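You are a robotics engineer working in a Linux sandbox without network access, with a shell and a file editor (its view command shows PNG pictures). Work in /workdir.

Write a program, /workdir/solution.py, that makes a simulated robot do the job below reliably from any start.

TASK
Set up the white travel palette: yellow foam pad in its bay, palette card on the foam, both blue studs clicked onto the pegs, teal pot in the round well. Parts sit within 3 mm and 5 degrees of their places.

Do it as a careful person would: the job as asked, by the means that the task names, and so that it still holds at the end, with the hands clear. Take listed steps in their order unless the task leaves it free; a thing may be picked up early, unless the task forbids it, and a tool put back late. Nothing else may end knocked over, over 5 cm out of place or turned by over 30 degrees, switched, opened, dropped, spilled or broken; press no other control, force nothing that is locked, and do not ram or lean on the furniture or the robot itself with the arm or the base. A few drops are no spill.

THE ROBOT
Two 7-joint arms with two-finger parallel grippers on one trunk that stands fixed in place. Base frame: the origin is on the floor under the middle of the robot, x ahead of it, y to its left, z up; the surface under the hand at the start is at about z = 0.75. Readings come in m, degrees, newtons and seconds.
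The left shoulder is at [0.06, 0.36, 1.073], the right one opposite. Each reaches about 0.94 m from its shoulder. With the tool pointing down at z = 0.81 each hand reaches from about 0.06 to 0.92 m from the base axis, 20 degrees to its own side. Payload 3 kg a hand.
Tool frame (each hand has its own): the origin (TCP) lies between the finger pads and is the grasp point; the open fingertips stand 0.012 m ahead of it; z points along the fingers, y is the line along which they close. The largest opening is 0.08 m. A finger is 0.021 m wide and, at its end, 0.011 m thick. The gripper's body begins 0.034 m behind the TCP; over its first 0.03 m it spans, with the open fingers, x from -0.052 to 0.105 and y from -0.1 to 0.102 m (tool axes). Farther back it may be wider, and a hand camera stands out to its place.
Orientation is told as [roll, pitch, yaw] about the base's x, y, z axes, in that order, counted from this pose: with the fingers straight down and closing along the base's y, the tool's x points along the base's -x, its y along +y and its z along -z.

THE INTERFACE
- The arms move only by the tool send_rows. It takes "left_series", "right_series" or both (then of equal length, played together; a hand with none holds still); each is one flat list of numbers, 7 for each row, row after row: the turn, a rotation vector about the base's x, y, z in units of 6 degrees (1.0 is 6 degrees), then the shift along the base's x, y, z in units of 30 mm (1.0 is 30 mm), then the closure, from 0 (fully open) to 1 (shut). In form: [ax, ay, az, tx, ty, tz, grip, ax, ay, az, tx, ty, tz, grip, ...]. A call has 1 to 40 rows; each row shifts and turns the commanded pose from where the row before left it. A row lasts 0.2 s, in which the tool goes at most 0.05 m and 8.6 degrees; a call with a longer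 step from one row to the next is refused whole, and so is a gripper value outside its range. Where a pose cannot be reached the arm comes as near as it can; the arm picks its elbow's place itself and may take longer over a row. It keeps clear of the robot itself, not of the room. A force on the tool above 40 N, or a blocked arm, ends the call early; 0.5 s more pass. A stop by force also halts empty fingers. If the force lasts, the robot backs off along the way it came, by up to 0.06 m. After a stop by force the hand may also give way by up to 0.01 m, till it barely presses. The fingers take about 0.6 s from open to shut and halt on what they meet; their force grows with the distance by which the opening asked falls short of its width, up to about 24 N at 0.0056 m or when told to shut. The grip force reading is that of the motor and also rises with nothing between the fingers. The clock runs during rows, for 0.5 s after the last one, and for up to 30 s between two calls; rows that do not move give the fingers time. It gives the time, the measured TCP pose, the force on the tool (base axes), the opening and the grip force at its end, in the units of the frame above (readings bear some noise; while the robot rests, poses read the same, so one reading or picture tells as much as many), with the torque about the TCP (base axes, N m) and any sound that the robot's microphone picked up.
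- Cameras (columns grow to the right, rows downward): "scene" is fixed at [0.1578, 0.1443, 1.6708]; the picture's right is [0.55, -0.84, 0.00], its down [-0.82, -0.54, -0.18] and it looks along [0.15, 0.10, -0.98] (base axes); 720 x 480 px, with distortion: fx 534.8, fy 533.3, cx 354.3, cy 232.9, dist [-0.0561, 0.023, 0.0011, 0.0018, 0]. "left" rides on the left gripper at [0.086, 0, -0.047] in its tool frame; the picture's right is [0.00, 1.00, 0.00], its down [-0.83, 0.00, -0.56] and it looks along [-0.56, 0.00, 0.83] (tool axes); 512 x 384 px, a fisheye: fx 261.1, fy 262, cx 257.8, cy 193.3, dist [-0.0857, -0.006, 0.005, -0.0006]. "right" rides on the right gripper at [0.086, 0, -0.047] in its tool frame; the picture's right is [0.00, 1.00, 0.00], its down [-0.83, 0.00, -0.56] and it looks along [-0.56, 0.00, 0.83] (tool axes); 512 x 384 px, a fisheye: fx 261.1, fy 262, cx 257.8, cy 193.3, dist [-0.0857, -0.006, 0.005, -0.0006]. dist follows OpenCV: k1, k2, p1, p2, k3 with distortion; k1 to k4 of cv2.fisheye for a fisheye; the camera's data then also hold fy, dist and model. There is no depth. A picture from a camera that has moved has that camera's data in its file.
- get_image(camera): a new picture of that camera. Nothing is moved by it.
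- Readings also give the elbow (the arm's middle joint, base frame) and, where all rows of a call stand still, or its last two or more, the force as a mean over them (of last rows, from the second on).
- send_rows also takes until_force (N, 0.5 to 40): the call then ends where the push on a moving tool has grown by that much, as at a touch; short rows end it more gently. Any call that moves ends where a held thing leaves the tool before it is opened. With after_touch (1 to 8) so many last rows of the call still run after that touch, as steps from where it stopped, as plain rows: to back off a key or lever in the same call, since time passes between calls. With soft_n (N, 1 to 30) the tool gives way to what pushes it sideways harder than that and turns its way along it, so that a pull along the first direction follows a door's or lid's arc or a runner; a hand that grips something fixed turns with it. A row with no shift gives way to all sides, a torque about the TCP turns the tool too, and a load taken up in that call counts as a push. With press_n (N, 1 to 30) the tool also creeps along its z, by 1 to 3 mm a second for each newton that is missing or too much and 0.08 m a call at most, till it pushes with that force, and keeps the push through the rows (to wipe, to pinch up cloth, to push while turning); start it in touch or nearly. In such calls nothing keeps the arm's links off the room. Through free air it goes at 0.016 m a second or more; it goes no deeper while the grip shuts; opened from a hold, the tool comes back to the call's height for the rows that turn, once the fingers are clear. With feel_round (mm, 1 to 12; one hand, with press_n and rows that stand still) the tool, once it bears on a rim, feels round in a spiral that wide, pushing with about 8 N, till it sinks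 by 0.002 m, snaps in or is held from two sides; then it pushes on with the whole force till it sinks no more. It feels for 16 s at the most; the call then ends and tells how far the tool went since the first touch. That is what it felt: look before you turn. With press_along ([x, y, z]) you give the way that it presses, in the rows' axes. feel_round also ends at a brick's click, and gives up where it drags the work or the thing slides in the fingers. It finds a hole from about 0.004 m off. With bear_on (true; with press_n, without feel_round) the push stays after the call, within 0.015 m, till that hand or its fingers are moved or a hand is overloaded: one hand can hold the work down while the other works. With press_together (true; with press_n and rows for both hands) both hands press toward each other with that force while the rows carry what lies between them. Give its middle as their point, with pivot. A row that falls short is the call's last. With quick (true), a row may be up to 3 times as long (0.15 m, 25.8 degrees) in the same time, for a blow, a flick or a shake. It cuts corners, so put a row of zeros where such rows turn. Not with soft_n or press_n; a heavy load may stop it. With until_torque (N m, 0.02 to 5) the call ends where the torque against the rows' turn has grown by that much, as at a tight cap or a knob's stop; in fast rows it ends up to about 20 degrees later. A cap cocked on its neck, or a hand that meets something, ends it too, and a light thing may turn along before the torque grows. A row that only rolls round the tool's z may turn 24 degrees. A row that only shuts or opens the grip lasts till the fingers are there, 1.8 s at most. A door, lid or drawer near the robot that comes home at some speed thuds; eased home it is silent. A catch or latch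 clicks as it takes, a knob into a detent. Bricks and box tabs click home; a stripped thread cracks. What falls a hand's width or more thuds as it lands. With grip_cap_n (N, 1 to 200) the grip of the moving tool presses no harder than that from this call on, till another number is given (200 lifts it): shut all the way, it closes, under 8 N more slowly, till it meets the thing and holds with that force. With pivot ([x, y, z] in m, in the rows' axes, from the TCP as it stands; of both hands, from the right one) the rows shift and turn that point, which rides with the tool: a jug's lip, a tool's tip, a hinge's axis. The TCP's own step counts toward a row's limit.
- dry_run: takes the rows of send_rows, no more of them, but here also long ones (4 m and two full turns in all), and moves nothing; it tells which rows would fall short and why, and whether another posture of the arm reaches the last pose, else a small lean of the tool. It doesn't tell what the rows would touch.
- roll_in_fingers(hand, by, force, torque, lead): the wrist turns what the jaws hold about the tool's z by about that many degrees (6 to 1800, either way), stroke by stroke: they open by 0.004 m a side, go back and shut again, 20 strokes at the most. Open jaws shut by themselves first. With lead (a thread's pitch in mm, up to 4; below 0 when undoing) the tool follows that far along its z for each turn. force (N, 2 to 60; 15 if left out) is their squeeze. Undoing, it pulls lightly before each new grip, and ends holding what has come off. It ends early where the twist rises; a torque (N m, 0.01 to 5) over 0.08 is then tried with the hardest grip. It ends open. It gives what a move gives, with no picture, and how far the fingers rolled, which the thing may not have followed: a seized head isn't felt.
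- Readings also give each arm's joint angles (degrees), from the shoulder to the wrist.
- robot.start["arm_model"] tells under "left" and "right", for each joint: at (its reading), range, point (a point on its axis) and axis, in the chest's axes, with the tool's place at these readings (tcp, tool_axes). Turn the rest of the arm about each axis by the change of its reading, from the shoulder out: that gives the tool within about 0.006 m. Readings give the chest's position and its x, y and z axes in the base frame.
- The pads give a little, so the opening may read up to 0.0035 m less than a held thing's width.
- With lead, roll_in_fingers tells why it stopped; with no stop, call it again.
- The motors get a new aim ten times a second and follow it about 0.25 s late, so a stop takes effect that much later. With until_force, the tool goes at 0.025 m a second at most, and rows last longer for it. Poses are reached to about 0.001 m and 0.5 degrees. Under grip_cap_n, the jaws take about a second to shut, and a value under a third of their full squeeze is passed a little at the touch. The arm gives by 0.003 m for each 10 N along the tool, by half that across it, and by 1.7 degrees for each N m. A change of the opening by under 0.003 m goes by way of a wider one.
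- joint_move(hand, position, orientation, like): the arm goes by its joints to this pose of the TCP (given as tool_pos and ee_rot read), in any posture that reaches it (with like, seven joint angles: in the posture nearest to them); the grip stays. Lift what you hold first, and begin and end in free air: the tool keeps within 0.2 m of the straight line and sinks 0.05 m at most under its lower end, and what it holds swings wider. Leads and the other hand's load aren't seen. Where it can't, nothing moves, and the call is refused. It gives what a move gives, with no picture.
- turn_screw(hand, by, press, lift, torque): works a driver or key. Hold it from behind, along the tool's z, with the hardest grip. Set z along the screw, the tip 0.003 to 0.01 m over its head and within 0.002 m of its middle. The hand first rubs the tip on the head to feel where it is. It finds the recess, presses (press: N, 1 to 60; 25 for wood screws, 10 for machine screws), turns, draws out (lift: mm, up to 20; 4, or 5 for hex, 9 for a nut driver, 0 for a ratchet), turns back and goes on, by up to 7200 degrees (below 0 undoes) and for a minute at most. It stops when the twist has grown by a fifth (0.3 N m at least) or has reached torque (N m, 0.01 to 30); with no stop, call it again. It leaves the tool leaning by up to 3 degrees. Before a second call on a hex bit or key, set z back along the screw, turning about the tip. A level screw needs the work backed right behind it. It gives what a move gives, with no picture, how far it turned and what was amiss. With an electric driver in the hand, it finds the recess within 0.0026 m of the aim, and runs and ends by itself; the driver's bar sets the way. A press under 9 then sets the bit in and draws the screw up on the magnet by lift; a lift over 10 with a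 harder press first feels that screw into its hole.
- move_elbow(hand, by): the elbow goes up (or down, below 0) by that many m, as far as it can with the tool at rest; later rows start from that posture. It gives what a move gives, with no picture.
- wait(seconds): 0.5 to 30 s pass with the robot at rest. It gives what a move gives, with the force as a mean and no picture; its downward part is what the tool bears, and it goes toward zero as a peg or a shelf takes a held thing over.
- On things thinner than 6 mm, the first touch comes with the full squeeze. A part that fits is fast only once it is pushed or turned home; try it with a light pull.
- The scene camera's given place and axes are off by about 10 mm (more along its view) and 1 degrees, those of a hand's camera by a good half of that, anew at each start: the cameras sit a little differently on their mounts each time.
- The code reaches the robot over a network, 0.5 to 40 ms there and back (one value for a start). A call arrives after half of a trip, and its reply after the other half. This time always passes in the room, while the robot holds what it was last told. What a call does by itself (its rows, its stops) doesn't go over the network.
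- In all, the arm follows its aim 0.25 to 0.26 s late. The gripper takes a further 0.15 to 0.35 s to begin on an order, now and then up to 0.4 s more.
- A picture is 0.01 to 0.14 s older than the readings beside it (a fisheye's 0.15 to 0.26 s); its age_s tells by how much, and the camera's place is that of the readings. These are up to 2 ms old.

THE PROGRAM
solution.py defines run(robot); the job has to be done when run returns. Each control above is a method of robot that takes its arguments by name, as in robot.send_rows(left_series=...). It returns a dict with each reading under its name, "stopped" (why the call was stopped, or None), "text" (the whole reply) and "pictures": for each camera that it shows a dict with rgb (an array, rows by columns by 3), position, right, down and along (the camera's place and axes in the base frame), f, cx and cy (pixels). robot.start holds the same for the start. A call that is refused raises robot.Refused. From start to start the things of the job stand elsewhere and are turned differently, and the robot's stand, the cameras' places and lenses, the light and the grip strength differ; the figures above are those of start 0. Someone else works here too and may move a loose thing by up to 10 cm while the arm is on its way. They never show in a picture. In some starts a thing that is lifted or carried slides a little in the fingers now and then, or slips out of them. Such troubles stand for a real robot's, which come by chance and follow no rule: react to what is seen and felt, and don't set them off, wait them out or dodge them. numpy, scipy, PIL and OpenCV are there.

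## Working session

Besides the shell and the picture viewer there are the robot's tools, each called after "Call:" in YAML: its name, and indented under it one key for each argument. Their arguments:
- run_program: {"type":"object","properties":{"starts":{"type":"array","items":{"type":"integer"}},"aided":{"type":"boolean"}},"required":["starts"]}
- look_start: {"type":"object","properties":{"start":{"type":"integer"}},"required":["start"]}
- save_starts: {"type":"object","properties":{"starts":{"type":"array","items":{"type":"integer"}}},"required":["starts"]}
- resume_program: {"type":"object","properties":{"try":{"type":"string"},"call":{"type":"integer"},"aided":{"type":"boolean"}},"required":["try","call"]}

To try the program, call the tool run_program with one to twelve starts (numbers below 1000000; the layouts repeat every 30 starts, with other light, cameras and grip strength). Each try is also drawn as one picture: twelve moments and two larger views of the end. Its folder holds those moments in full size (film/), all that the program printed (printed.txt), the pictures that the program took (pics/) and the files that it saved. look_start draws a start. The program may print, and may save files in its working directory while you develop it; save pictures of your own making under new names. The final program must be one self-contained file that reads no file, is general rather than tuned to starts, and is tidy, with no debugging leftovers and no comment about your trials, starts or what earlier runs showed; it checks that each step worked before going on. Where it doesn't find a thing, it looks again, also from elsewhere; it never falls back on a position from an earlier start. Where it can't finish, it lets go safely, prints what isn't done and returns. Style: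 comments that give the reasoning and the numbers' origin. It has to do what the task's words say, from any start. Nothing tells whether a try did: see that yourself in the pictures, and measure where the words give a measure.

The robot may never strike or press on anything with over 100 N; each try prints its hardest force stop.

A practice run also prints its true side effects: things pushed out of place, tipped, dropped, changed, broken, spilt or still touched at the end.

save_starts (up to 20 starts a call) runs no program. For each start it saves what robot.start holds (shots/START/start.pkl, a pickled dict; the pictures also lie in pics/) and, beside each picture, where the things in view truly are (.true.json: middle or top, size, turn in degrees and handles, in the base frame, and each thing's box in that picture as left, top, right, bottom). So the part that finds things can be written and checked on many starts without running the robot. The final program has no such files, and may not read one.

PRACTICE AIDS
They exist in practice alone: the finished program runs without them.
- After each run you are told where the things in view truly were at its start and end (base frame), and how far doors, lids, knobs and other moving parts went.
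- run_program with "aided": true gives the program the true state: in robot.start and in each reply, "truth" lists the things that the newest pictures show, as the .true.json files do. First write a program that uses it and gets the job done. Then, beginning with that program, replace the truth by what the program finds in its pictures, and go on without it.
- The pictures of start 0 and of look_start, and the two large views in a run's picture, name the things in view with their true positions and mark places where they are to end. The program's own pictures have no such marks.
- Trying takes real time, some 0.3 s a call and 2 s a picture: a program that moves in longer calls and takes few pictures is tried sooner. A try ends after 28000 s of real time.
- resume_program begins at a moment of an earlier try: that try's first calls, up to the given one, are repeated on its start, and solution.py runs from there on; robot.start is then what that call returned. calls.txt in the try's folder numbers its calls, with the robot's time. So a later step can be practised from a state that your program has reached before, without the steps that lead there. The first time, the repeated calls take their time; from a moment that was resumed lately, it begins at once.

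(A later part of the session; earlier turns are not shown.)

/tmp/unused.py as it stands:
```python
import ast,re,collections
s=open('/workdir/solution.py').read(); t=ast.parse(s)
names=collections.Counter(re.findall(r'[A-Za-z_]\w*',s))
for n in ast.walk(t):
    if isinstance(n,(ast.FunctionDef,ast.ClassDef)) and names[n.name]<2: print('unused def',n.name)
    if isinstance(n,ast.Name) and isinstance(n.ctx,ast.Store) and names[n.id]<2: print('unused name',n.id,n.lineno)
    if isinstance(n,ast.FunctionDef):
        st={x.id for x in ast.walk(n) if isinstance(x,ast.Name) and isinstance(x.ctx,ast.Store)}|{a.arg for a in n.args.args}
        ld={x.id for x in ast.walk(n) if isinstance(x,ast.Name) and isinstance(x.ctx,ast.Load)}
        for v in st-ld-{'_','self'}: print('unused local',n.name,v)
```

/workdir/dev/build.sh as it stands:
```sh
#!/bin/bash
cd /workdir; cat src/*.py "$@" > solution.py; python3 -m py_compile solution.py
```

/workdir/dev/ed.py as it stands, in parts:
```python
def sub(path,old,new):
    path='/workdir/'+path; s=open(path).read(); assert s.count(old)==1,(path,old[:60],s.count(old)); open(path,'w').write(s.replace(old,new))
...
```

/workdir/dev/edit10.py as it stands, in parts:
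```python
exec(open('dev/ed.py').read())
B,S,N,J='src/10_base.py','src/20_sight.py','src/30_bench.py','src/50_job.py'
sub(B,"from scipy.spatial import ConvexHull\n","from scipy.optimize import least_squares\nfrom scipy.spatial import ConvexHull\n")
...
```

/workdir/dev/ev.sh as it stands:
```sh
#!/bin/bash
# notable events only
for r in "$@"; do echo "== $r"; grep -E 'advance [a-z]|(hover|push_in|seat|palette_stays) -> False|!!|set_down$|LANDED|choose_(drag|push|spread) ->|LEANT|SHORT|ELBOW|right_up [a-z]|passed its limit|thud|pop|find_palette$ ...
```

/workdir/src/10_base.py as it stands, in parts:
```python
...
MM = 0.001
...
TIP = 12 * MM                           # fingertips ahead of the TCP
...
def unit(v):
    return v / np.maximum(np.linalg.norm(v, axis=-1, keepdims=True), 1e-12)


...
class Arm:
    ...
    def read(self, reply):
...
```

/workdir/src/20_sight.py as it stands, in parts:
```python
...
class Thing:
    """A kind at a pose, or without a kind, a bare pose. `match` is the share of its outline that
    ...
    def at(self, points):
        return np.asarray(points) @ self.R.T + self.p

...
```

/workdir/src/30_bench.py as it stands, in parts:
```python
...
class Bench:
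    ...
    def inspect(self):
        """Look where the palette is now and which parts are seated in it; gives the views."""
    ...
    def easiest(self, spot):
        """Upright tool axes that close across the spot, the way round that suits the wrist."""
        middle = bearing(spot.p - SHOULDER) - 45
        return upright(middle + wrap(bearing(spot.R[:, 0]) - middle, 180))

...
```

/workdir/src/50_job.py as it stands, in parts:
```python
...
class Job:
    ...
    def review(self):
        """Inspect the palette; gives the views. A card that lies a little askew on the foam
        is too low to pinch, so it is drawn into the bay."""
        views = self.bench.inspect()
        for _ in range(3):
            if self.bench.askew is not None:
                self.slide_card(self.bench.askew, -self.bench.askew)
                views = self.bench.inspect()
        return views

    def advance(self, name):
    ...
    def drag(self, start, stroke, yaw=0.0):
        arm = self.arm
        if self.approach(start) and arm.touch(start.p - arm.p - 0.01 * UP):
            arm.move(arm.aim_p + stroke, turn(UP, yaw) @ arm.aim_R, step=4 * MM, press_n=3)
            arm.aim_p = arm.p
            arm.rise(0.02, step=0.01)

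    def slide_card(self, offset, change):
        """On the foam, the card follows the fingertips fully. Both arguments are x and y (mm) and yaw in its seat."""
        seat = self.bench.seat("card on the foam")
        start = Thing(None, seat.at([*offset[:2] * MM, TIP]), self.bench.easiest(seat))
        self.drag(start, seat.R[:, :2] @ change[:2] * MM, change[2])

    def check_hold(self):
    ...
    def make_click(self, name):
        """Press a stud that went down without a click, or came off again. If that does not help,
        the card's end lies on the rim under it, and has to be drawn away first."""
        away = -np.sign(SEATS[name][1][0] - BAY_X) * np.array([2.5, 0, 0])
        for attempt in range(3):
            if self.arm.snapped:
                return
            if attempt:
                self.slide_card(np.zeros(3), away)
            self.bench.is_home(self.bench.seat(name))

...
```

```bash
cd /workdir; for d in runs/047_start*; do echo "== $d snaps $(grep -c snap $d/log.txt)"; grep -E '####|snap|pop|passed its limit' $d/log.txt | sed -E 's/ +/ /g; s/\* stopped.*(snap|pop).*/\1/' | awk '/offset/{f=1} f' | cut -c1-130 | head -${N:-14}; done
```

```text
== runs/047_start624 snaps 2
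[ 201.3] #### offset (-2.3, 0, 0)
[ 225.3] #### cover 0.011 [-2.2 0. -0.3]
[ 225.3] #### inspect 1 card [-2.8 0.4] y0 z0.765 t0
[ 225.3] #### drag [-0. 2.2 0. ] 0.3
[ 255.7] #### cover 0.001 [-1. 0. -0.1]
[ 255.7] #### inspect 2 card [-1.8 0.4] y0 z0.764 t0
[ 296.9] snap
[ 314.2] #### cover 0.002 [-1.1 0. -0.1]
[ 326.8] #### inspect 3 card [-0.8 0.4] y0 z0.764 t0 | stud [-63.8 0.5] y-68 z0.772 t0
[ 372.9] snap
[ 390.1] #### cover 0.001 [-0.9 -0. 0.1]
[ 403.6] #### inspect 4 card [-0.8 0.4] y0 z0.764 t0 | stud [64.2 0.3] y-33 z0.772 t0 | stud [-63.8 0.5] y-67 z0.772 t0
== runs/047_start625 snaps 2
[ 210.3] #### offset (0, -4, 0)
[ 232.8] #### cover 0.057 [-0.6 -4.1 0.1]
[ 232.8] #### inspect 1 card [ 0. -4.2] y0 z0.765 t1
[ 232.8] #### drag [ 4.2 -0.4 0. ] -0.1
[ 262.3] #### cover 0.0 [-0. -0.9 -0. ]
[ 262.3] #### inspect 2 card [ 0.1 -1.2] y0 z0.764 t0
[ 301.3] snap
[ 318.1] #### cover 0.0 [ 0. -0.9 0. ]
[ 331.0] #### inspect 3 card [ 0.2 -0.2] y0 z0.764 t0 | stud [-63.9 0. ] y5 z0.772 t0
[ 346.4] #### cover 0.0 [-0. -0.9 -0. ]
[ 346.4] #### inspect 3 card [ 0.2 -0.2] y0 z0.764 t0 | stud [-63.9 0. ] y5 z0.772 t0
[ 422.6] snap
[ 440.1] #### cover 0.0 [ 0. -0.9 0. ]
[ 453.1] #### inspect 4 card [ 0.1 -1.2] y0 z0.764 t0 | stud [-63.9 -1. ] y5 z0.772 t0 | stud [64.2 -0.5] y-43 z0.772 t0
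== runs/047_start626 snaps 2
[ 468.1] #### offset (0, 3, 0)
[ 489.9] #### cover 0.033 [-0.6 2.9 -0. ]
[ 489.9] #### inspect 1 card [0.1 2.2] y0 z0.765 t1
[ 489.9] #### drag [-3. -0.5 0. ] 0.0
[ 519.8] #### cover 0.0 [-0.5 0.9 0. ]
[ 519.8] #### inspect 2 card [-0.8 0.2] y0 z0.764 t0
[ 566.7] snap
[ 583.5] #### cover 0.0 [-0.5 0.9 0. ]
[ 596.3] #### inspect 3 card [0.2 0.2] y0 z0.764 t0 | stud [-63.8 -1. ] y-68 z0.772 t0
[ 643.0] snap
[ 660.1] #### cover 0.0 [-0.5 0.9 0. ]
[ 673.3] #### inspect 4 card [0.2 0.2] y0 z0.764 t0 | stud [-63.8 -1. ] y-68 z0.772 t0 | stud [64.2 -0.5] y-83 z0.772 t0
== runs/047_start627 snaps 2
[ 296.9] #### offset (6, 0, 0)
[ 323.8] #### cover 0.051 [ 5.9 0.9 -0.3]
[ 323.8] #### inspect 1 card [6.2 0.7] y0 z0.769 t4
[ 323.8] #### drag [-0.8 6. 0. ] 0.3
[ 353.9] #### cover 0.028 [ 4.1 0.8 -0.5]
[ 353.9] #### inspect 1 card [4.2 0.7] y0 z0.765 t0
[ 353.9] #### drag [-0.7 4.1 0. ] 0.5
[ 380.4] #### cover 0.0 [ 0.8 -0.7 -0.3]
[ 380.4] #### inspect 2 card [ 0.2 -0.4] y0 z0.764 t0
[ 420.7] snap
[ 437.9] #### cover 0.0 [ 0.6 -0.6 -0.3]
[ 451.2] #### inspect 3 card [ 0.2 -1.4] y0 z0.764 t0 | stud [-63.8 -0.5] y-84 z0.772 t0
[ 504.3] snap
[ 520.9] #### cover 0.0 [ 0.6 -0.8 -0.1]
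== runs/047_start628 snaps 2
[ 387.9] #### offset (-2, -2.5, 2)
[ 412.1] #### cover 0.018 [-1.8 -1.6 1.6]
[ 412.1] #### inspect 1 card [-1.7 -1.7] y1 z0.765 t1
[ 412.1] #### drag [-1.5 1.9 0. ] -1.6
[ 441.9] #### cover 0.011 [-1.3 -1.5 1.1]
[ 441.9] #### inspect 1 card [-1.8 -0.7] y1 z0.765 t0
[ 441.9] #### drag [-1.4 1.4 0. ] -1.1
[ 467.7] #### cover 0.0 [-0.7 -1. 0.3]
[ 467.7] #### inspect 2 card [-0.8 -0.6] y1 z0.765 t1
[ 511.7] snap
[ 529.1] #### cover 0.003 [-0.6 -1.2 0.8]
[ 541.3] #### inspect 3 card [-0.8 -0.6] y1 z0.765 t1 | stud [-64.1 1. ] y87 z0.772 t0
[ 584.6] snap
[ 601.6] #### cover 0.0 [-0.7 -1. 0.4]
== runs/047_start629 snaps 2
[ 437.6] #### offset (3, 2, -5)
[ 464.2] #### cover 0.057 [ 2.6 2. -6. ]
[ 464.2] #### inspect 1 card [2.9 1.1] y-5 z0.765 t0
[ 464.2] #### drag [ 1.1 -3.1 0. ] 6.0
[ 495.2] #### cover 0.037 [ 1.5 1.1 -5. ]
[ 495.2] #### inspect 1 card [2. 0.8] y-4 z0.765 t0
[ 495.2] #### drag [ 0.6 -1.8 0. ] 5.0
[ 522.1] #### cover 0.017 [ 0.1 0.2 -3.8]
[ 522.1] #### inspect 1 card [ 0.4 -0.8] y-2 z0.765 t0
[ 522.1] #### drag [ 0.2 -0.2 0. ] 3.8
[ 549.4] #### cover 0.017 [ 0.1 0.3 -3.7]
[ 549.4] #### inspect 1 card [ 0.4 -0.8] y-2 z0.765 t0
[ 626.2] #### cover 0.003 [ 1.2 0.5 -1.1]
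[ 626.2] #### inspect 2 card [ 1.3 -0.5] y-1 z0.764 t0
== runs/047_start654 snaps 2
[ 197.3] #### offset (-7, 3, 3)
[ 222.9] #### cover 0.122 [-8. 4.3 2.7]
[ 222.9] #### inspect 1 card [-7.7 3.5] y3 z0.769 t4
[ 222.9] #### drag [4.2 8.1 0. ] -2.7
[ 253.3] #### cover 0.052 [-3.9 2.4 2.7]
[ 253.3] #### inspect 1 card [-3.8 2.5] y2 z0.765 t0
[ 253.3] #### drag [2.3 3.9 0. ] -2.7
[ 279.8] #### cover 0.0 [-0.3 -0.2 1.3]
[ 279.8] #### inspect 2 card [-0.8 -0.6] y1 z0.764 t0
[ 322.1] snap
[ 339.4] #### cover 0.0 [-0.6 -0.2 1.2]
[ 351.7] #### inspect 3 card [-0.8 0.4] y1 z0.764 t0 | stud [-63.8 1.5] y-68 z0.772 t0
[ 394.3] snap
[ 411.1] #### cover 0.001 [-0.5 -0.2 1.3]
== runs/047_start655 snaps 2
[ 214.2] #### offset (2.4, 0, 0, 'blind')
[ 244.0] #### cover 0.008 [ 0. 0. -0.]
[ 244.0] #### inspect 2 card [ 2.2 -0.3] y0 z0.765 t0
[ 288.5] snap
[ 304.9] #### cover 0.005 [ 0. 0. -0.]
[ 317.3] #### inspect 3 card [2.2 0.7] y0 z0.765 t0 | stud [-63.9 0. ] y5 z0.772 t0
[ 332.6] #### cover 0.005 [ 0. -0. -0.]
[ 332.6] #### inspect 3 card [2.2 0.7] y0 z0.765 t0 | stud [-63.9 0. ] y5 z0.772 t0
[ 416.6] #### drag [-0.1 2.5 0. ] -0.0
[ 434.5] snap
[ 450.7] #### cover 0.0 [0. 0. 0.]
[ 464.2] #### inspect 4 card [1.2 0.7] y0 z0.764 t0 | stud [-63.9 0. ] y5 z0.772 t0 | stud [64.2 0.5] y-42 z0.772 t0
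== runs/047_start656 snaps 2
[ 424.1] #### offset (12, -5, 8)
[ 453.1] #### cover 0.2 [13.5 -5.5 8. ]
[ 453.1] #### inspect 1 card [12.6 -5.7] y8 z0.769 t4
[ 453.1] #### drag [ 6.5 13.1 0. ] -8.0
[ 483.2] #### cover 0.14 [ 8.7 -4.1 7.4]
[ 483.2] #### inspect 1 card [ 8.4 -4. ] y7 z0.769 t4
[ 483.2] #### drag [4.8 8.4 0. ] -7.4
[ 509.0] #### cover 0.083 [ 3.8 -3.5 7. ]
[ 509.0] #### inspect 1 card [ 3.4 -3.3] y7 z0.765 t0
[ 509.0] #### drag [3.7 3.5 0. ] -7.0
[ 535.2] #### cover 0.032 [ 0.7 -1.1 5. ]
[ 535.2] #### inspect 1 card [ 0.3 -1.5] y4 z0.765 t0
[ 594.8] #### cover 0.0 [-0. -0.2 -0. ]
[ 594.8] #### inspect 2 card [ 0.2 -0.5] y0 z0.764 t0
== runs/047_start657 snaps 2
[ 251.2] #### offset (0, 8, 0)
[ 277.6] #### cover 0.134 [-0.6 8.2 -0.3]
[ 277.6] #### inspect 1 card [0.1 7.5] y1 z0.765 t1
[ 277.6] #### drag [-8. -1.9 0. ] 0.3
[ 307.9] #### cover 0.037 [-0. 3.2 0.5]
[ 307.9] #### inspect 1 card [0.3 2.5] y1 z0.765 t1
[ 307.9] #### drag [-3.1 -0.5 0. ] -0.5
[ 333.7] #### cover 0.0 [-0.4 1. 0.1]
[ 333.7] #### inspect 2 card [1. 0.3] y1 z0.764 t0
[ 371.8] snap
[ 388.9] #### cover 0.0 [ 0. 1. -0.]
[ 402.9] #### inspect 3 card [1. 0.3] y1 z0.764 t0 | stud [-63.9 -0.5] y81 z0.772 t0
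[ 448.0] snap
[ 465.4] #### cover 0.0 [-0.5 1. 0.2]
== runs/047_start658 snaps 2
[ 282.4] #### offset (2.3, 0, 0)
[ 304.9] #### cover 0.008 [1.8 0.8 0.2]
[ 304.9] #### inspect 1 card [3.1 0.7] y0 z0.765 t0
[ 304.9] #### drag [ 0.7 -1.9 0. ] -0.2
[ 335.6] #### cover 0.004 [1.3 0.9 0. ]
[ 335.6] #### inspect 2 card [2.1 0.6] y0 z0.765 t0
[ 384.1] snap
[ 401.7] #### cover 0.004 [1.4 0.9 0. ]
[ 414.4] #### inspect 3 card [2.1 0.2] y0 z0.765 t0 | stud [-64.1 -0.5] y-82 z0.772 t0
[ 472.4] #### drag [-0.2 -2.5 0. ] -0.0
[ 490.2] snap
[ 506.6] #### cover 0.0 [-0. 0.9 0. ]
[ 520.5] #### inspect 4 card [1. 1.5] y0 z0.764 t0 | stud [-64.1 1. ] y-83 z0.772 t0 | stud [64.3 -0.1] y27 z0.772 t0
== runs/047_start659 snaps 2
[ 279.6] #### offset (0, 0, 4)
[ 304.5] #### cover 0.026 [-0.1 0.1 4.8]
[ 304.5] #### inspect 1 card [-0.4 -0.1] y4 z0.765 t0
[ 304.5] #### drag [0.1 0.1 0. ] -4.8
[ 335.5] #### cover 0.022 [-0.3 -0. 4.4]
[ 335.5] #### inspect 1 card [-0.1 -1.1] y4 z0.765 t0
[ 335.5] #### drag [0. 0.3 0. ] -4.4
[ 363.1] #### cover 0.017 [0.2 0.3 3.8]
[ 363.1] #### inspect 1 card [0.6 0.1] y3 z0.765 t0
[ 363.1] #### drag [ 0.3 -0.3 0. ] -3.8
[ 390.8] #### cover 0.016 [0.1 0.4 3.7]
[ 390.8] #### inspect 1 card [0.6 0.1] y3 z0.765 t0
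[ 431.5] * stopped in row 1 (left hand): the force on the tool passed its limit a [345.1 281.9 776.3] [0.1, 0.5, -0.5] w 59.6
[ 468.7] #### cover 0.0 [-0.6 0.3 0. ]
```

```bash
cd /workdir; cat > dev/edit11.py <<'EOF'
exec(open('dev/ed.py').read())
sub('src/50_job.py','''        """Inspect the palette; gives the views. A card that lies a little askew on the foam
        is too low to pinch, so it is drawn into the bay."""
        views = self.bench.inspect()
        for _ in range(3):
            if self.bench.askew is not None:
                self.slide_card(self.bench.askew, -self.bench.askew)
                views = self.bench.inspect()
        return views
''','''        """Inspect the palette; gives the views. A card that lies askew on the foam is hard to pinch,
        so it is drawn into the bay, unless it needs more turning than two fingertips can give it."""
        views = self.bench.inspect()
        for _ in range(3):
            if self.bench.askew is not None and abs(self.bench.askew[2]) < 3:
                self.slide_card(self.bench.askew, -self.bench.askew)
                views = self.bench.inspect()
        return views
''')
sub('src/50_job.py','''        """On the foam, the card follows the fingertips fully. Both arguments are x and y (mm) and yaw in its seat."""
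        seat = self.bench.seat("card on the foam")
        start = Thing(None, seat.at([*offset[:2] * MM, TIP]), self.bench.easiest(seat))
        self.drag(start, seat.R[:, :2] @ change[:2] * MM, change[2])
''','''        """Both arguments are x and y (mm) and yaw in the card's seat. On the foam it lags the tips by 1 mm."""
        seat = self.bench.seat("card on the foam")
        start = Thing(None, seat.at([*offset[:2] * MM, TIP]), self.bench.easiest(seat))
        self.drag(start, seat.R[:, :2] @ (change[:2] + unit(change[:2])) * MM, change[2])
''')
sub('src/50_job.py','np.array([2.5, 0, 0])','np.array([2.0, 0, 0])')
EOF
python3 dev/edit11.py; for d in runs/047_start*; do echo -n "$(basename $d) "; grep '#### cover' $d/log.txt | tail -1 | cut -c20-; done; python3 dev/chk.py runs/047_start* | cut -c1-150; W=500 dev/ev.sh 047_start626 047_start629 047_start656 047_start659 047_start625 047_start655
```

```text
047_start624  cover 0.001 [-0.9 -0.   0.1]
047_start625  cover 0.0 [ 0.  -0.9  0. ]
047_start626  cover 0.0 [-0.5  0.9  0. ]
047_start627  cover 0.0 [ 0.6 -0.8 -0.1]
047_start628  cover 0.0 [-0.7 -1.   0.4]
047_start629  cover 0.001 [ 0.6  0.4 -1.2]
047_start654  cover 0.001 [-0.5 -0.2  1.3]
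047_start655  cover 0.0 [0. 0. 0.]
047_start656  cover 0.0 [ 0.  -0.1  0. ]
047_start657  cover 0.0 [-0.5  1.   0.2]
047_start658  cover 0.0 [-0.   0.9  0. ]
047_start659  cover 0.0 [-0.6  0.2  0. ]
047_start624 5 pad 0.5/+0 | card 0.8/-0 | stud 0.3/+0 | stud 0.9/+0 | pot 101.5/-6 BAD
047_start625 5 pad 1.3/+0 | card 1.3/-0 | stud 1.2/+0 | stud 0.5/+0 | pot 157.4/-6 BAD
047_start626 5 pad 0.8/+0 | card 0.4/-0 | stud 1.3/+0 | stud 0.6/+0 | pot 132.7/-6 BAD
047_start627 5 pad 0.8/+0 | card 0.5/-0 | stud 0.3/+0 | stud 0.9/+0 | pot 137.7/-6 BAD
047_start628 5 pad 0.5/+0 | card 0.9/+1 t1 BAD | stud 1.1/+0 | stud 0.1/+0 | pot 123.5/-6 BAD
047_start629 5 pad 0.9/+0 | card 1.4/-0/-1° | stud 0.8/+0 | stud 1.1/+0 | pot 65.9/-6 BAD
047_start654 5 pad 0.7/+0 | card 0.9/-0/+1° | stud 0.3/+0 | stud 0.9/+0 | pot 101.5/-6 BAD
047_start655 5 pad 1.1/+0 | card 1.5/-0 | stud 0.7/+0 | stud 0.6/+0 | pot 158.4/-6 BAD
047_start656 5 pad 1.5/+0 | card 0.5/-0 | stud 1.6/+0 | stud 0.1/+0 | pot 113.0/-6 BAD
047_start657 5 pad 1.1/+0/+1° | card 1.8/-0/+1° | stud 0.8/+0 | stud 0.8/+0 | pot 179.8/-6 BAD
047_start658 5 pad 0.9/+0 | card 1.9/-0 | stud 1.1/+0 | stud 0.1/+0 | pot 124.2/-6 BAD
047_start659 5 pad 0.3/+0 | card 0.3/-0 | stud 0.5/+0 | stud 0.8/+0 | pot 120.9/-6 BAD
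== 047_start626
find_palette 76:foam !pick 176:foam ready_to_seat- 264:foam 349:card SLIP !carry 421:card 519:outer 596:inner 

== 047_start629
find_palette 112:foam SLIP !carry 208:foam 299:card SLIP !carry 372:card 40N 549:card ELBOW 84.8 !pinch 648:outer 737:inner 

== 047_start656
find_palette find_palette 126:foam !pick 225:foam ready_to_seat- 307:foam 384:card 535:card 594:outer 672:inner 

== 047_start659
find_palette 88:foam !pick 148:foam 243:card 390:card 40N SLIP !lay_in 491:outer ELBOW -75.3 578:inner ELBOW -91.0 

== 047_start625
find_palette 97:foam 176:card 262:outer 331:inner !advance 368:inner 

== 047_start655
find_palette 97:foam 178:card 244:outer 317:inner !advance 354:inner 
```

```bash
cd /workdir; dev/build.sh; python3 /tmp/unused.py; awk 'length>120' solution.py; wc solution.py; python3 dev/smoke.py 031_start324 2>&1 | tail -3; rm -rf dev/src_048; cp -r src dev/src_048; cp solution.py dev/solution_048.py; cat dev/judge.py
```

```text
unused def run
unused local edges eye
unused local edges eye
unused local edges eye
 1790 12800 93246 solution.py
enough
# lines: start pal(x y yaw) foam(x y yaw) card(x y yaw) pot(x y) stud(x y) stud(x y), in mm
import sys,numpy as np
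for l in sys.stdin:
    if not l.strip(): continue
    n,*v=map(float,l.split()); p=np.array(v[:2]); u=np.array([np.cos(np.radians(v[2])),np.sin(np.radians(v[2]))])
    e=lambda q,s:min(np.linalg.norm(np.array(q)-p-k*u) for k in s); a=lambda y:abs((y-v[2]+90)%180-90)
    print(int(n),'foam %.1f/%d card %.1f/%d pot %.1f studs %.1f %.1f'%(e(v[3:5],[-22.3]),a(v[5]),e(v[6:8],[-22.3]),a(v[8]),e(v[9:11],[78.7]),e(v[11:13],[-86.8,42.2]),e(v[13:15],[-86.8,42.2])))
```

Call:
run_program:
  starts: [1068,1069,1070,1071,1072,1073,1074,1075,1076,1077,1078,1079]

```text
start 1068: the program ran to its end; ended at 416 s after 211 calls; force stops 0; side effects: none; picture: runs/048_start1068/film.png
truly, at the start (base frame, m): travel palette middle [0.662, 0.054, 0.761], turned 75.0 degrees; yellow foam pad middle [0.804, 0.359, 0.766], turned 57.0 degrees; palette card middle [0.66, 0.365, 0.764], turned -177.0 degrees; teal water pot middle [0.781, 0.01, 0.765], turned -120.0 degrees; blue press stud middle [0.67, 0.205, 0.757], turned 175.0 degrees; blue press stud middle [0.768, 0.158, 0.757], turned -170.0 degrees; round battlement middle [0.49, 0.578, 0.749], turned 0.0 degrees; blue capped turret middle [0.414, 0.64, 0.761], turned 0.0 degrees; pad rest middle [0.698, 0.311, 0.757], turned -118.0 degrees; short castle wall middle [0.492, 0.678, 0.761], turned 94.0 degrees; model barrel middle [0.878, -0.062, 0.77], turned -90.0 degrees; model crate middle [0.9, -0.135, 0.767], turned -78.0 degrees; bottle cap middle [0.895, -0.315, 0.808], turned -82.0 degrees; gate pier middle [0.418, 0.71, 0.767], turned 7.0 degrees; light flesh paint bottle middle [0.895, -0.315, 0.784], turned -82.0 degrees
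truly, at the end (base frame, m): travel palette middle [0.661, 0.055, 0.761], turned 75.0 degrees; yellow foam pad middle [0.655, 0.033, 0.761], turned 75.0 degrees; palette card middle [0.656, 0.033, 0.764], turned 75.0 degrees; teal water pot middle [0.681, 0.131, 0.771], turned -150.0 degrees; blue press stud middle [0.639, -0.028, 0.772], turned 161.0 degrees; blue press stud middle [0.672, 0.095, 0.772], turned -171.0 degrees; pad rest middle [0.698, 0.311, 0.757], turned -118.0 degrees; model barrel middle [0.878, -0.062, 0.77], turned -90.0 degrees; model altar middle [0.915, 0.04, 0.766], turned -118.0 degrees; model crate middle [0.9, -0.135, 0.767], turned -78.0 degrees; work mat middle [0.945, -0.04, 0.751], turned -90.0 degrees; model tower middle [1.005, 0.055, 0.788], turned -90.0 degrees; palette lid middle [0.943, 0.285, 0.756], turned -97.0 degrees
truly, parts that move: top desk drawer unit drawer slides from 0 (shut) to 315 (open) mm: 0 at the start, 0 to 0 on the way, 0 at the end; second desk drawer unit drawer slides from 0 (shut) to 315 (open) mm: 0 at the start, 0 to 0 on the way, 0 at the end; third desk drawer unit drawer slides from 0 (shut) to 315 (open) mm: 0 at the start, 0 to 0 on the way, 0 at the end

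start 1069: the program ran to its end; ended at 499 s after 261 calls; force stops 0; side effects: none; picture: runs/048_start1069/film.png
truly, at the start (base frame, m): travel palette middle [0.448, 0.15, 0.761], turned -87.0 degrees; yellow foam pad middle [0.684, 0.174, 0.763], turned -161.0 degrees; palette card middle [0.581, 0.427, 0.75], turned -54.0 degrees; teal water pot middle [0.584, 0.027, 0.765], turned 147.0 degrees; blue press stud middle [0.577, -0.029, 0.757], turned -119.0 degrees; blue press stud middle [0.532, 0.11, 0.757], turned 122.0 degrees; model barrel middle [0.678, -0.062, 0.77], turned -90.0 degrees; model altar middle [0.715, 0.04, 0.766], turned -118.0 degrees; model wall middle [0.775, -0.038, 0.77], turned -66.0 degrees; model tower middle [0.805, 0.055, 0.788], turned -90.0 degrees; work mat middle [0.745, -0.04, 0.751], turned -90.0 degrees; model crate middle [0.7, -0.135, 0.767], turned -78.0 degrees; model pillar middle [0.81, -0.125, 0.779], turned -65.0 degrees; pad rest middle [0.5, 0.342, 0.757], turned -90.0 degrees; bottle cap middle [0.695, -0.315, 0.808], turned -82.0 degrees; light flesh paint bottle middle [0.695, -0.315, 0.784], turned -82.0 degrees
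truly, at the end (base frame, m): travel palette middle [0.447, 0.15, 0.761], turned -87.0 degrees; yellow foam pad middle [0.446, 0.171, 0.761], turned 93.0 degrees; palette card middle [0.446, 0.172, 0.764], turned -87.0 degrees; teal water pot middle [0.451, 0.071, 0.771], turned 150.0 degrees; blue press stud middle [0.449, 0.108, 0.772], turned -122.0 degrees; blue press stud middle [0.442, 0.235, 0.772], turned 124.0 degrees; pad rest middle [0.5, 0.342, 0.757], turned -90.0 degrees; model altar middle [0.715, 0.04, 0.766], turned -118.0 degrees; model barrel middle [0.678, -0.062, 0.77], turned -90.0 degrees; bottle cap middle [0.695, -0.315, 0.808], turned -82.0 degrees; model tower middle [0.805, 0.055, 0.788], turned -90.0 degrees; light flesh paint bottle middle [0.695, -0.315, 0.784], turned -82.0 degrees; work mat middle [0.745, -0.04, 0.751], turned -90.0 degrees; palette lid middle [0.782, 0.287, 0.756], turned -79.0 degrees

start 1070: the program ran to its end; ended at 498 s after 254 calls; force stops 0; side effects: none; picture: runs/048_start1070/film.png
truly, at the start (base frame, m): travel palette middle [0.59, 0.219, 0.761], turned -81.0 degrees; yellow foam pad middle [0.72, 0.289, 0.753], turned 2.0 degrees; palette card middle [0.609, 0.455, 0.764], turned 107.0 degrees; teal water pot middle [0.58, 0.034, 0.765], turned -132.0 degrees; blue press stud middle [0.706, 0.141, 0.757], turned -90.0 degrees; blue press stud middle [0.744, 0.363, 0.757], turned -66.0 degrees; round battlement middle [0.44, 0.628, 0.749], turned 0.0 degrees; model barrel middle [0.828, -0.012, 0.77], turned -90.0 degrees; pad rest middle [0.636, 0.414, 0.757], turned -98.0 degrees; model crate middle [0.85, -0.085, 0.767], turned -78.0 degrees; blue capped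 turret middle [0.364, 0.69, 0.761], turned 0.0 degrees; bottle cap middle [0.845, -0.265, 0.808], turned -82.0 degrees; short castle wall middle [0.442, 0.728, 0.761], turned 94.0 degrees; model altar middle [0.865, 0.09, 0.766], turned -118.0 degrees; work mat middle [0.895, 0.01, 0.751], turned -90.0 degrees; model wall middle [0.925, 0.012, 0.77], turned -66.0 degrees
truly, at the end (base frame, m): travel palette middle [0.629, 0.164, 0.761], turned -88.0 degrees; yellow foam pad middle [0.628, 0.185, 0.761], turned -88.0 degrees; palette card middle [0.628, 0.186, 0.764], turned 93.0 degrees; teal water pot middle [0.632, 0.085, 0.771], turned -130.0 degrees; blue press stud middle [0.626, 0.25, 0.772], turned -89.0 degrees; blue press stud middle [0.631, 0.122, 0.772], turned -78.0 degrees; pad rest middle [0.636, 0.414, 0.757], turned -98.0 degrees; model altar middle [0.865, 0.09, 0.766], turned -118.0 degrees; model barrel middle [0.828, -0.012, 0.77], turned -90.0 degrees; work mat middle [0.895, 0.01, 0.751], turned -90.0 degrees; model tower middle [0.955, 0.105, 0.788], turned -90.0 degrees; model crate middle [0.85, -0.085, 0.767], turned -78.0 degrees; model wall middle [0.925, 0.012, 0.77], turned -66.0 degrees; palette lid middle [0.9, 0.365, 0.756], turned -89.0 degrees
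truly, parts that move: top desk drawer unit drawer slides from 0 (shut) to 315 (open) mm: 0 at the start, 0 to 0 on the way, 0 at the end; second desk drawer unit drawer slides from 0 (shut) to 315 (open) mm: 0 at the start, 0 to 0 on the way, 0 at the end

start 1071: the program ran to its end; ended at 436 s after 237 calls; force stops 0; side effects: none; picture: runs/048_start1071/film.png
truly, at the start (base frame, m): travel palette middle [0.655, 0.117, 0.761], turned -95.0 degrees; yellow foam pad middle [0.642, 0.298, 0.766], turned 157.0 degrees; palette card middle [0.795, 0.375, 0.757], turned -176.0 degrees; teal water pot middle [0.745, 0.036, 0.765], turned 53.0 degrees; blue press stud middle [0.776, 0.232, 0.757], turned 81.0 degrees; blue press stud middle [0.749, 0.157, 0.757], turned -151.0 degrees; pad rest middle [0.65, 0.342, 0.757], turned -90.0 degrees; round battlement middle [0.44, 0.578, 0.749], turned 0.0 degrees; short castle wall middle [0.442, 0.678, 0.761], turned 94.0 degrees; blue capped turret middle [0.364, 0.64, 0.761], turned 0.0 degrees; model barrel middle [0.828, -0.062, 0.77], turned -90.0 degrees; model crate middle [0.85, -0.135, 0.767], turned -78.0 degrees; bottle cap middle [0.845, -0.315, 0.808], turned -82.0 degrees; gate pier middle [0.368, 0.71, 0.767], turned 7.0 degrees; light flesh paint bottle middle [0.845, -0.315, 0.784], turned -82.0 degrees; model altar middle [0.865, 0.04, 0.766], turned -118.0 degrees
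truly, at the end (base frame, m): travel palette middle [0.655, 0.118, 0.761], turned -95.0 degrees; yellow foam pad middle [0.656, 0.14, 0.761], turned 85.0 degrees; palette card middle [0.657, 0.14, 0.764], turned 85.0 degrees; teal water pot middle [0.649, 0.04, 0.771], turned 55.0 degrees; blue press stud middle [0.651, 0.076, 0.772], turned 68.0 degrees; blue press stud middle [0.662, 0.203, 0.772], turned -156.0 degrees; pad rest middle [0.65, 0.342, 0.757], turned -90.0 degrees; model altar middle [0.865, 0.04, 0.766], turned -118.0 degrees; model barrel middle [0.828, -0.062, 0.77], turned -90.0 degrees; model tower middle [0.955, 0.055, 0.788], turned -90.0 degrees; work mat middle [0.895, -0.04, 0.751], turned -90.0 degrees; model wall middle [0.925, -0.038, 0.77], turned -66.0 degrees; model crate middle [0.85, -0.135, 0.767], turned -78.0 degrees; palette lid middle [0.937, 0.295, 0.756], turned -92.0 degrees

start 1072: the program ran to its end; ended at 915 s after 382 calls; force stops 0; side effects: none; picture: runs/048_start1072/film.png
truly, at the start (base frame, m): travel palette middle [0.631, 0.12, 0.761], turned -79.0 degrees; yellow foam pad middle [0.69, 0.315, 0.761], turned -26.0 degrees; palette card middle [0.734, 0.388, 0.762], turned -84.0 degrees; teal water pot middle [0.77, 0.135, 0.765], turned -101.0 degrees; blue press stud middle [0.772, 0.213, 0.757], turned 150.0 degrees; blue press stud middle [0.793, 0.055, 0.757], turned -25.0 degrees; round battlement middle [0.49, 0.628, 0.749], turned 0.0 degrees; pad rest middle [0.658, 0.399, 0.757], turned -83.0 degrees; blue capped turret middle [0.414, 0.69, 0.761], turned 0.0 degrees
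truly, at the end (base frame, m): travel palette middle [0.631, 0.12, 0.761], turned -79.0 degrees; yellow foam pad middle [0.627, 0.142, 0.761], turned -79.0 degrees; palette card middle [0.627, 0.141, 0.764], turned -79.0 degrees; teal water pot middle [0.646, 0.043, 0.771], turned -105.0 degrees; blue press stud middle [0.615, 0.204, 0.772], turned 146.0 degrees; blue press stud middle [0.639, 0.079, 0.772], turned -36.0 degrees; pad rest middle [0.658, 0.399, 0.757], turned -83.0 degrees; model barrel middle [0.878, -0.012, 0.77], turned -90.0 degrees; model altar middle [0.915, 0.09, 0.766], turned -118.0 degrees; model crate middle [0.9, -0.085, 0.767], turned -78.0 degrees; work mat middle [0.945, 0.01, 0.751], turned -90.0 degrees; model wall middle [0.975, 0.012, 0.77], turned -66.0 degrees; model tower middle [1.005, 0.105, 0.788], turned -90.0 degrees
truly, parts that move: top desk drawer unit drawer slides from 0 (shut) to 315 (open) mm: 0 at the start, 0 to 0 on the way, 0 at the end; second desk drawer unit drawer slides from 0 (shut) to 315 (open) mm: 0 at the start, 0 to 0 on the way, 0 at the end; third desk drawer unit drawer slides from 0 (shut) to 315 (open) mm: 0 at the start, 0 to 0 on the way, 0 at the end

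start 1073: the program ran to its end; ended at 495 s after 254 calls; force stops 0; side effects: none; picture: runs/048_start1073/film.png
truly, at the start (base frame, m): travel palette middle [0.481, 0.283, 0.761], turned -92.0 degrees; yellow foam pad middle [0.701, 0.488, 0.763], turned 152.0 degrees; palette card middle [0.692, 0.324, 0.758], turned -74.0 degrees; teal water pot middle [0.496, 0.073, 0.765], turned 161.0 degrees; blue press stud middle [0.627, 0.199, 0.757], turned 83.0 degrees; blue press stud middle [0.516, 0.548, 0.757], turned 169.0 degrees; model barrel middle [0.728, 0.038, 0.77], turned -90.0 degrees; model crate middle [0.75, -0.035, 0.767], turned -78.0 degrees; round battlement middle [0.34, 0.678, 0.749], turned 0.0 degrees; pad rest middle [0.55, 0.442, 0.757], turned -90.0 degrees; model altar middle [0.765, 0.14, 0.766], turned -118.0 degrees; work mat middle [0.795, 0.06, 0.751], turned -90.0 degrees; bottle cap middle [0.745, -0.215, 0.808], turned -82.0 degrees; model wall middle [0.825, 0.062, 0.77], turned -66.0 degrees; model pillar middle [0.86, -0.025, 0.779], turned -65.0 degrees; light flesh paint bottle middle [0.745, -0.215, 0.784], turned -82.0 degrees
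truly, at the end (base frame, m): travel palette middle [0.481, 0.283, 0.761], turned -92.0 degrees; yellow foam pad middle [0.482, 0.305, 0.761], turned 88.0 degrees; palette card middle [0.482, 0.305, 0.764], turned -92.0 degrees; teal water pot middle [0.479, 0.205, 0.771], turned 174.0 degrees; blue press stud middle [0.48, 0.241, 0.772], turned 81.0 degrees; blue press stud middle [0.484, 0.369, 0.772], turned 159.0 degrees; pad rest middle [0.55, 0.442, 0.757], turned -90.0 degrees; model altar middle [0.765, 0.14, 0.766], turned -118.0 degrees; model barrel middle [0.728, 0.038, 0.77], turned -90.0 degrees; palette lid middle [0.817, 0.418, 0.756], turned -90.0 degrees
truly, parts that move: top desk drawer unit drawer slides from 0 (shut) to 315 (open) mm: 0 at the start, 0 to 0 on the way, 0 at the end; second desk drawer unit drawer slides from 0 (shut) to 315 (open) mm: 0 at the start, 0 to 0 on the way, 0 at the end

start 1074: the program ran to its end; ended at 423 s after 207 calls; force stops 0; side effects: none; picture: runs/048_start1074/film.png
truly, at the start (base frame, m): travel palette middle [0.641, 0.19, 0.761], turned 91.0 degrees; yellow foam pad middle [0.841, 0.311, 0.762], turned -70.0 degrees; palette card middle [0.854, 0.332, 0.761], turned -70.0 degrees; teal water pot middle [0.734, 0.234, 0.765], turned 4.0 degrees; blue press stud middle [0.8, 0.13, 0.757], turned -123.0 degrees; blue press stud middle [0.796, 0.198, 0.757], turned 23.0 degrees; pad rest middle [0.7, 0.392, 0.757], turned -90.0 degrees; bottle cap middle [0.895, -0.265, 0.808], turned -82.0 degrees; model barrel middle [0.878, -0.012, 0.77], turned -90.0 degrees; round battlement middle [0.49, 0.628, 0.749], turned 0.0 degrees; model crate middle [0.9,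 -0.085, 0.767], turned -78.0 degrees; light flesh paint bottle middle [0.895, -0.265, 0.784], turned -82.0 degrees; blue capped turret middle [0.414, 0.69, 0.761], turned 0.0 degrees
truly, at the end (base frame, m): travel palette middle [0.64, 0.189, 0.761], turned 91.0 degrees; yellow foam pad middle [0.641, 0.167, 0.761], turned -89.0 degrees; palette card middle [0.641, 0.167, 0.764], turned -89.0 degrees; teal water pot middle [0.639, 0.267, 0.771], turned -2.0 degrees; blue press stud middle [0.64, 0.231, 0.772], turned -122.0 degrees; blue press stud middle [0.642, 0.103, 0.772], turned 23.0 degrees; pad rest middle [0.7, 0.392, 0.757], turned -90.0 degrees; model altar middle [0.915, 0.09, 0.766], turned -118.0 degrees; model barrel middle [0.878, -0.012, 0.77], turned -90.0 degrees; work mat middle [0.945, 0.01, 0.751], turned -90.0 degrees; model tower middle [1.005, 0.105, 0.788], turned -90.0 degrees
truly, parts that move: top desk drawer unit drawer slides from 0 (shut) to 315 (open) mm: 0 at the start, 0 to 0 on the way, 0 at the end; second desk drawer unit drawer slides from 0 (shut) to 315 (open) mm: 0 at the start, 0 to 0 on the way, 0 at the end

start 1075: the program ran to its end; ended at 496 s after 247 calls; force stops 0; side effects: none; picture: runs/048_start1075/film.png
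truly, at the start (base frame, m): travel palette middle [0.578, 0.23, 0.761], turned -88.0 degrees; yellow foam pad middle [0.764, 0.463, 0.766], turned -130.0 degrees; palette card middle [0.694, 0.282, 0.759], turned 173.0 degrees; teal water pot middle [0.738, 0.159, 0.765], turned -27.0 degrees; blue press stud middle [0.554, 0.435, 0.757], turned 102.0 degrees; round battlement middle [0.44, 0.628, 0.749], turned 0.0 degrees; pad rest middle [0.652, 0.407, 0.757], turned -91.0 degrees; model barrel middle [0.828, -0.012, 0.77], turned -90.0 degrees; blue capped turret middle [0.364, 0.69, 0.761], turned 0.0 degrees; short castle wall middle [0.442, 0.728, 0.761], turned 94.0 degrees; model crate middle [0.85, -0.085, 0.767], turned -78.0 degrees; model altar middle [0.865, 0.09, 0.766], turned -118.0 degrees; gate pier middle [0.368, 0.76, 0.767], turned 7.0 degrees; work mat middle [0.895, 0.01, 0.751], turned -90.0 degrees; bottle cap middle [0.845, -0.265, 0.808], turned -82.0 degrees; model wall middle [0.925, 0.012, 0.77], turned -66.0 degrees
truly, at the end (base frame, m): travel palette middle [0.577, 0.23, 0.761], turned -88.0 degrees; yellow foam pad middle [0.577, 0.252, 0.761], turned 92.0 degrees; palette card middle [0.576, 0.251, 0.764], turned 92.0 degrees; teal water pot middle [0.58, 0.151, 0.771], turned -25.0 degrees; blue press stud middle [0.574, 0.316, 0.772], turned 97.0 degrees; blue press stud middle [0.579, 0.188, 0.772], turned -130.0 degrees; pad rest middle [0.652, 0.407, 0.757], turned -91.0 degrees; model altar middle [0.865, 0.09, 0.766], turned -118.0 degrees; model barrel middle [0.828, -0.012, 0.77], turned -90.0 degrees; palette lid middle [0.901, 0.376, 0.756], turned -90.0 degrees
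truly, parts that move: top desk drawer unit drawer slides from 0 (shut) to 315 (open) mm: 0 at the start, 0 to 0 on the way, 0 at the end; second desk drawer unit drawer slides from 0 (shut) to 315 (open) mm: 0 at the start, 0 to 0 on the way, 0 at the end

start 1076: the program ran to its end; ended at 865 s after 365 calls; force stops 0; side effects: none; picture: runs/048_start1076/film.png
truly, at the start (base frame, m): travel palette middle [0.634, 0.202, 0.761], turned -92.0 degrees; yellow foam pad middle [0.637, 0.434, 0.766], turned -125.0 degrees; palette card middle [0.847, 0.22, 0.758], turned -7.0 degrees; teal water pot middle [0.705, 0.013, 0.765], turned 3.0 degrees; blue press stud middle [0.748, 0.26, 0.757], turned 15.0 degrees; blue press stud middle [0.821, 0.357, 0.757], turned -158.0 degrees; pad rest middle [0.7, 0.392, 0.757], turned -90.0 degrees; round battlement middle [0.49, 0.628, 0.749], turned 0.0 degrees; blue capped turret middle [0.414, 0.69, 0.761], turned 0.0 degrees
truly, at the end (base frame, m): travel palette middle [0.633, 0.203, 0.761], turned -92.0 degrees; yellow foam pad middle [0.635, 0.225, 0.761], turned -92.0 degrees; palette card middle [0.634, 0.224, 0.764], turned -92.0 degrees; teal water pot middle [0.631, 0.123, 0.771], turned -3.0 degrees; blue press stud middle [0.636, 0.289, 0.772], turned 21.0 degrees; blue press stud middle [0.632, 0.161, 0.772], turned -175.0 degrees; pad rest middle [0.701, 0.391, 0.757], turned -90.0 degrees; model altar middle [0.915, 0.09, 0.766], turned -118.0 degrees; model barrel middle [0.878, -0.012, 0.77], turned -90.0 degrees; work mat middle [0.945, 0.01, 0.751], turned -90.0 degrees
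truly, parts that move: top desk drawer unit drawer slides from 0 (shut) to 315 (open) mm: 0 at the start, 0 to 0 on the way, 0 at the end; second desk drawer unit drawer slides from 0 (shut) to 315 (open) mm: 0 at the start, 0 to 0 on the way, 0 at the end; third desk drawer unit drawer slides from 0 (shut) to 315 (open) mm: 0 at the start, 0 to 0 on the way, 0 at the end

start 1077: the program ran to its end; ended at 521 s after 250 calls; force stops 0; side effects: none; picture: runs/048_start1077/film.png
truly, at the start (base frame, m): travel palette middle [0.526, 0.174, 0.761], turned -91.0 degrees; yellow foam pad middle [0.524, 0.442, 0.764], turned 168.0 degrees; palette card middle [0.693, 0.277, 0.758], turned 49.0 degrees; teal water pot middle [0.651, 0.043, 0.765], turned 7.0 degrees; blue press stud middle [0.56, 0.028, 0.757], turned -133.0 degrees; blue press stud middle [0.524, 0.312, 0.757], turned -166.0 degrees; pad rest middle [0.55, 0.392, 0.757], turned -90.0 degrees; model barrel middle [0.728, -0.012, 0.77], turned -90.0 degrees; model crate middle [0.75, -0.085, 0.767], turned -78.0 degrees; model wall middle [0.825, 0.012, 0.77], turned -66.0 degrees; model altar middle [0.765, 0.09, 0.766], turned -118.0 degrees; work mat middle [0.795, 0.01, 0.751], turned -90.0 degrees; bottle cap middle [0.745, -0.265, 0.808], turned -82.0 degrees; model pillar middle [0.86, -0.075, 0.779], turned -65.0 degrees; light flesh paint bottle middle [0.745, -0.265, 0.784], turned -82.0 degrees; model tower middle [0.855, 0.105, 0.788], turned -90.0 degrees
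truly, at the end (base frame, m): travel palette middle [0.526, 0.174, 0.761], turned -91.0 degrees; yellow foam pad middle [0.526, 0.196, 0.761], turned 89.0 degrees; palette card middle [0.526, 0.196, 0.764], turned 90.0 degrees; teal water pot middle [0.525, 0.095, 0.771], turned 6.0 degrees; blue press stud middle [0.526, 0.132, 0.772], turned -134.0 degrees; blue press stud middle [0.527, 0.26, 0.772], turned -175.0 degrees; pad rest middle [0.55, 0.392, 0.757], turned -90.0 degrees; model altar middle [0.765, 0.09, 0.766], turned -118.0 degrees; model barrel middle [0.728, -0.012, 0.77], turned -90.0 degrees; work mat middle [0.795, 0.01, 0.751], turned -90.0 degrees; model tower middle [0.855, 0.105, 0.788], turned -90.0 degrees; model wall middle [0.825, 0.012, 0.77], turned -66.0 degrees; model crate middle [0.75, -0.085, 0.767], turned -78.0 degrees; palette lid middle [0.824, 0.363, 0.756], turned -88.0 degrees

start 1078: the program ran to its end; ended at 543 s after 264 calls; force stops 0; side effects: none; picture: runs/048_start1078/film.png
truly, at the start (base frame, m): travel palette middle [0.502, 0.252, 0.761], turned 86.0 degrees; yellow foam pad middle [0.706, 0.44, 0.766], turned -47.0 degrees; palette card middle [0.497, 0.544, 0.75], turned -112.0 degrees; teal water pot middle [0.588, 0.236, 0.765], turned 80.0 degrees; blue press stud middle [0.611, 0.395, 0.757], turned 22.0 degrees; blue press stud middle [0.645, 0.28, 0.757], turned -70.0 degrees; model barrel middle [0.728, 0.088, 0.77], turned -90.0 degrees; model crate middle [0.75, 0.015, 0.767], turned -78.0 degrees; bottle cap middle [0.745, -0.165, 0.808], turned -82.0 degrees; work mat middle [0.795, 0.11, 0.751], turned -90.0 degrees; model altar middle [0.765, 0.19,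 0.766], turned -118.0 degrees; pad rest middle [0.596, 0.509, 0.757], turned -99.0 degrees; model wall middle [0.825, 0.112, 0.77], turned -66.0 degrees; round battlement middle [0.34, 0.728, 0.749], turned 0.0 degrees; light flesh paint bottle middle [0.745, -0.165, 0.784], turned -82.0 degrees; model pillar middle [0.86, 0.025, 0.779], turned -65.0 degrees
truly, at the end (base frame, m): travel palette middle [0.501, 0.251, 0.761], turned 86.0 degrees; yellow foam pad middle [0.5, 0.23, 0.761], turned -95.0 degrees; palette card middle [0.5, 0.229, 0.764], turned -94.0 degrees; teal water pot middle [0.508, 0.33, 0.771], turned 90.0 degrees; blue press stud middle [0.495, 0.166, 0.772], turned -5.0 degrees; blue press stud middle [0.505, 0.293, 0.772], turned -67.0 degrees; pad rest middle [0.596, 0.509, 0.757], turned -99.0 degrees; model altar middle [0.765, 0.19, 0.766], turned -118.0 degrees; model barrel middle [0.728, 0.088, 0.77], turned -90.0 degrees; work mat middle [0.795, 0.11, 0.751], turned -90.0 degrees; model crate middle [0.75, 0.015, 0.767], turned -78.0 degrees; model tower middle [0.855, 0.205, 0.788], turned -90.0 degrees; model wall middle [0.825, 0.112, 0.77], turned -66.0 degrees

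start 1079: the program ran to its end; ended at 647 s after 304 calls; force stops 0; side effects: none; picture: runs/048_start1079/film.png
truly, at the start (base frame, m): travel palette middle [0.349, 0.303, 0.761], turned 77.0 degrees; yellow foam pad middle [0.397, 0.637, 0.762], turned 167.0 degrees; palette card middle [0.535, 0.43, 0.759], turned 16.0 degrees; teal water pot middle [0.455, 0.296, 0.765], turned -4.0 degrees; blue press stud middle [0.382, 0.442, 0.757], turned -97.0 degrees; pad rest middle [0.4, 0.542, 0.757], turned -90.0 degrees; bottle cap middle [0.595, -0.115, 0.808], turned -82.0 degrees; model crate middle [0.6, 0.065, 0.767], turned -78.0 degrees; model barrel middle [0.578, 0.138, 0.77], turned -90.0 degrees; light flesh paint bottle middle [0.595, -0.115, 0.784], turned -82.0 degrees; palette lid middle [0.657, 0.518, 0.756], turned -87.0 degrees; model pillar middle [0.71, 0.075, 0.779], turned -65.0 degrees; model wall middle [0.675, 0.162, 0.77], turned -66.0 degrees; work mat middle [0.645, 0.16, 0.751], turned -90.0 degrees; model altar middle [0.615, 0.24, 0.766], turned -118.0 degrees; model tower middle [0.705, 0.255, 0.788], turned -90.0 degrees
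truly, at the end (base frame, m): travel palette middle [0.35, 0.302, 0.761], turned 77.0 degrees; yellow foam pad middle [0.345, 0.281, 0.761], turned 77.0 degrees; palette card middle [0.345, 0.281, 0.764], turned -102.0 degrees; teal water pot middle [0.367, 0.38, 0.771], turned -50.0 degrees; blue press stud middle [0.359, 0.343, 0.772], turned -67.0 degrees; blue press stud middle [0.331, 0.218, 0.772], turned -140.0 degrees; pad rest middle [0.4, 0.542, 0.757], turned -90.0 degrees; model altar middle [0.615, 0.24, 0.766], turned -118.0 degrees; model barrel middle [0.578, 0.138, 0.77], turned -90.0 degrees; model tower middle [0.705, 0.255, 0.788], turned -90.0 degrees; work mat middle [0.645, 0.16, 0.751], turned -90.0 degrees; palette lid middle [0.657, 0.518, 0.756], turned -87.0 degrees; model wall middle [0.675, 0.162, 0.77], turned -66.0 degrees; model crate middle [0.6, 0.065, 0.767], turned -78.0 degrees
truly, parts that move: second desk drawer unit drawer slides from 0 (shut) to 315 (open) mm: 0 at the start, 0 to 0 on the way, 0 at the end
```

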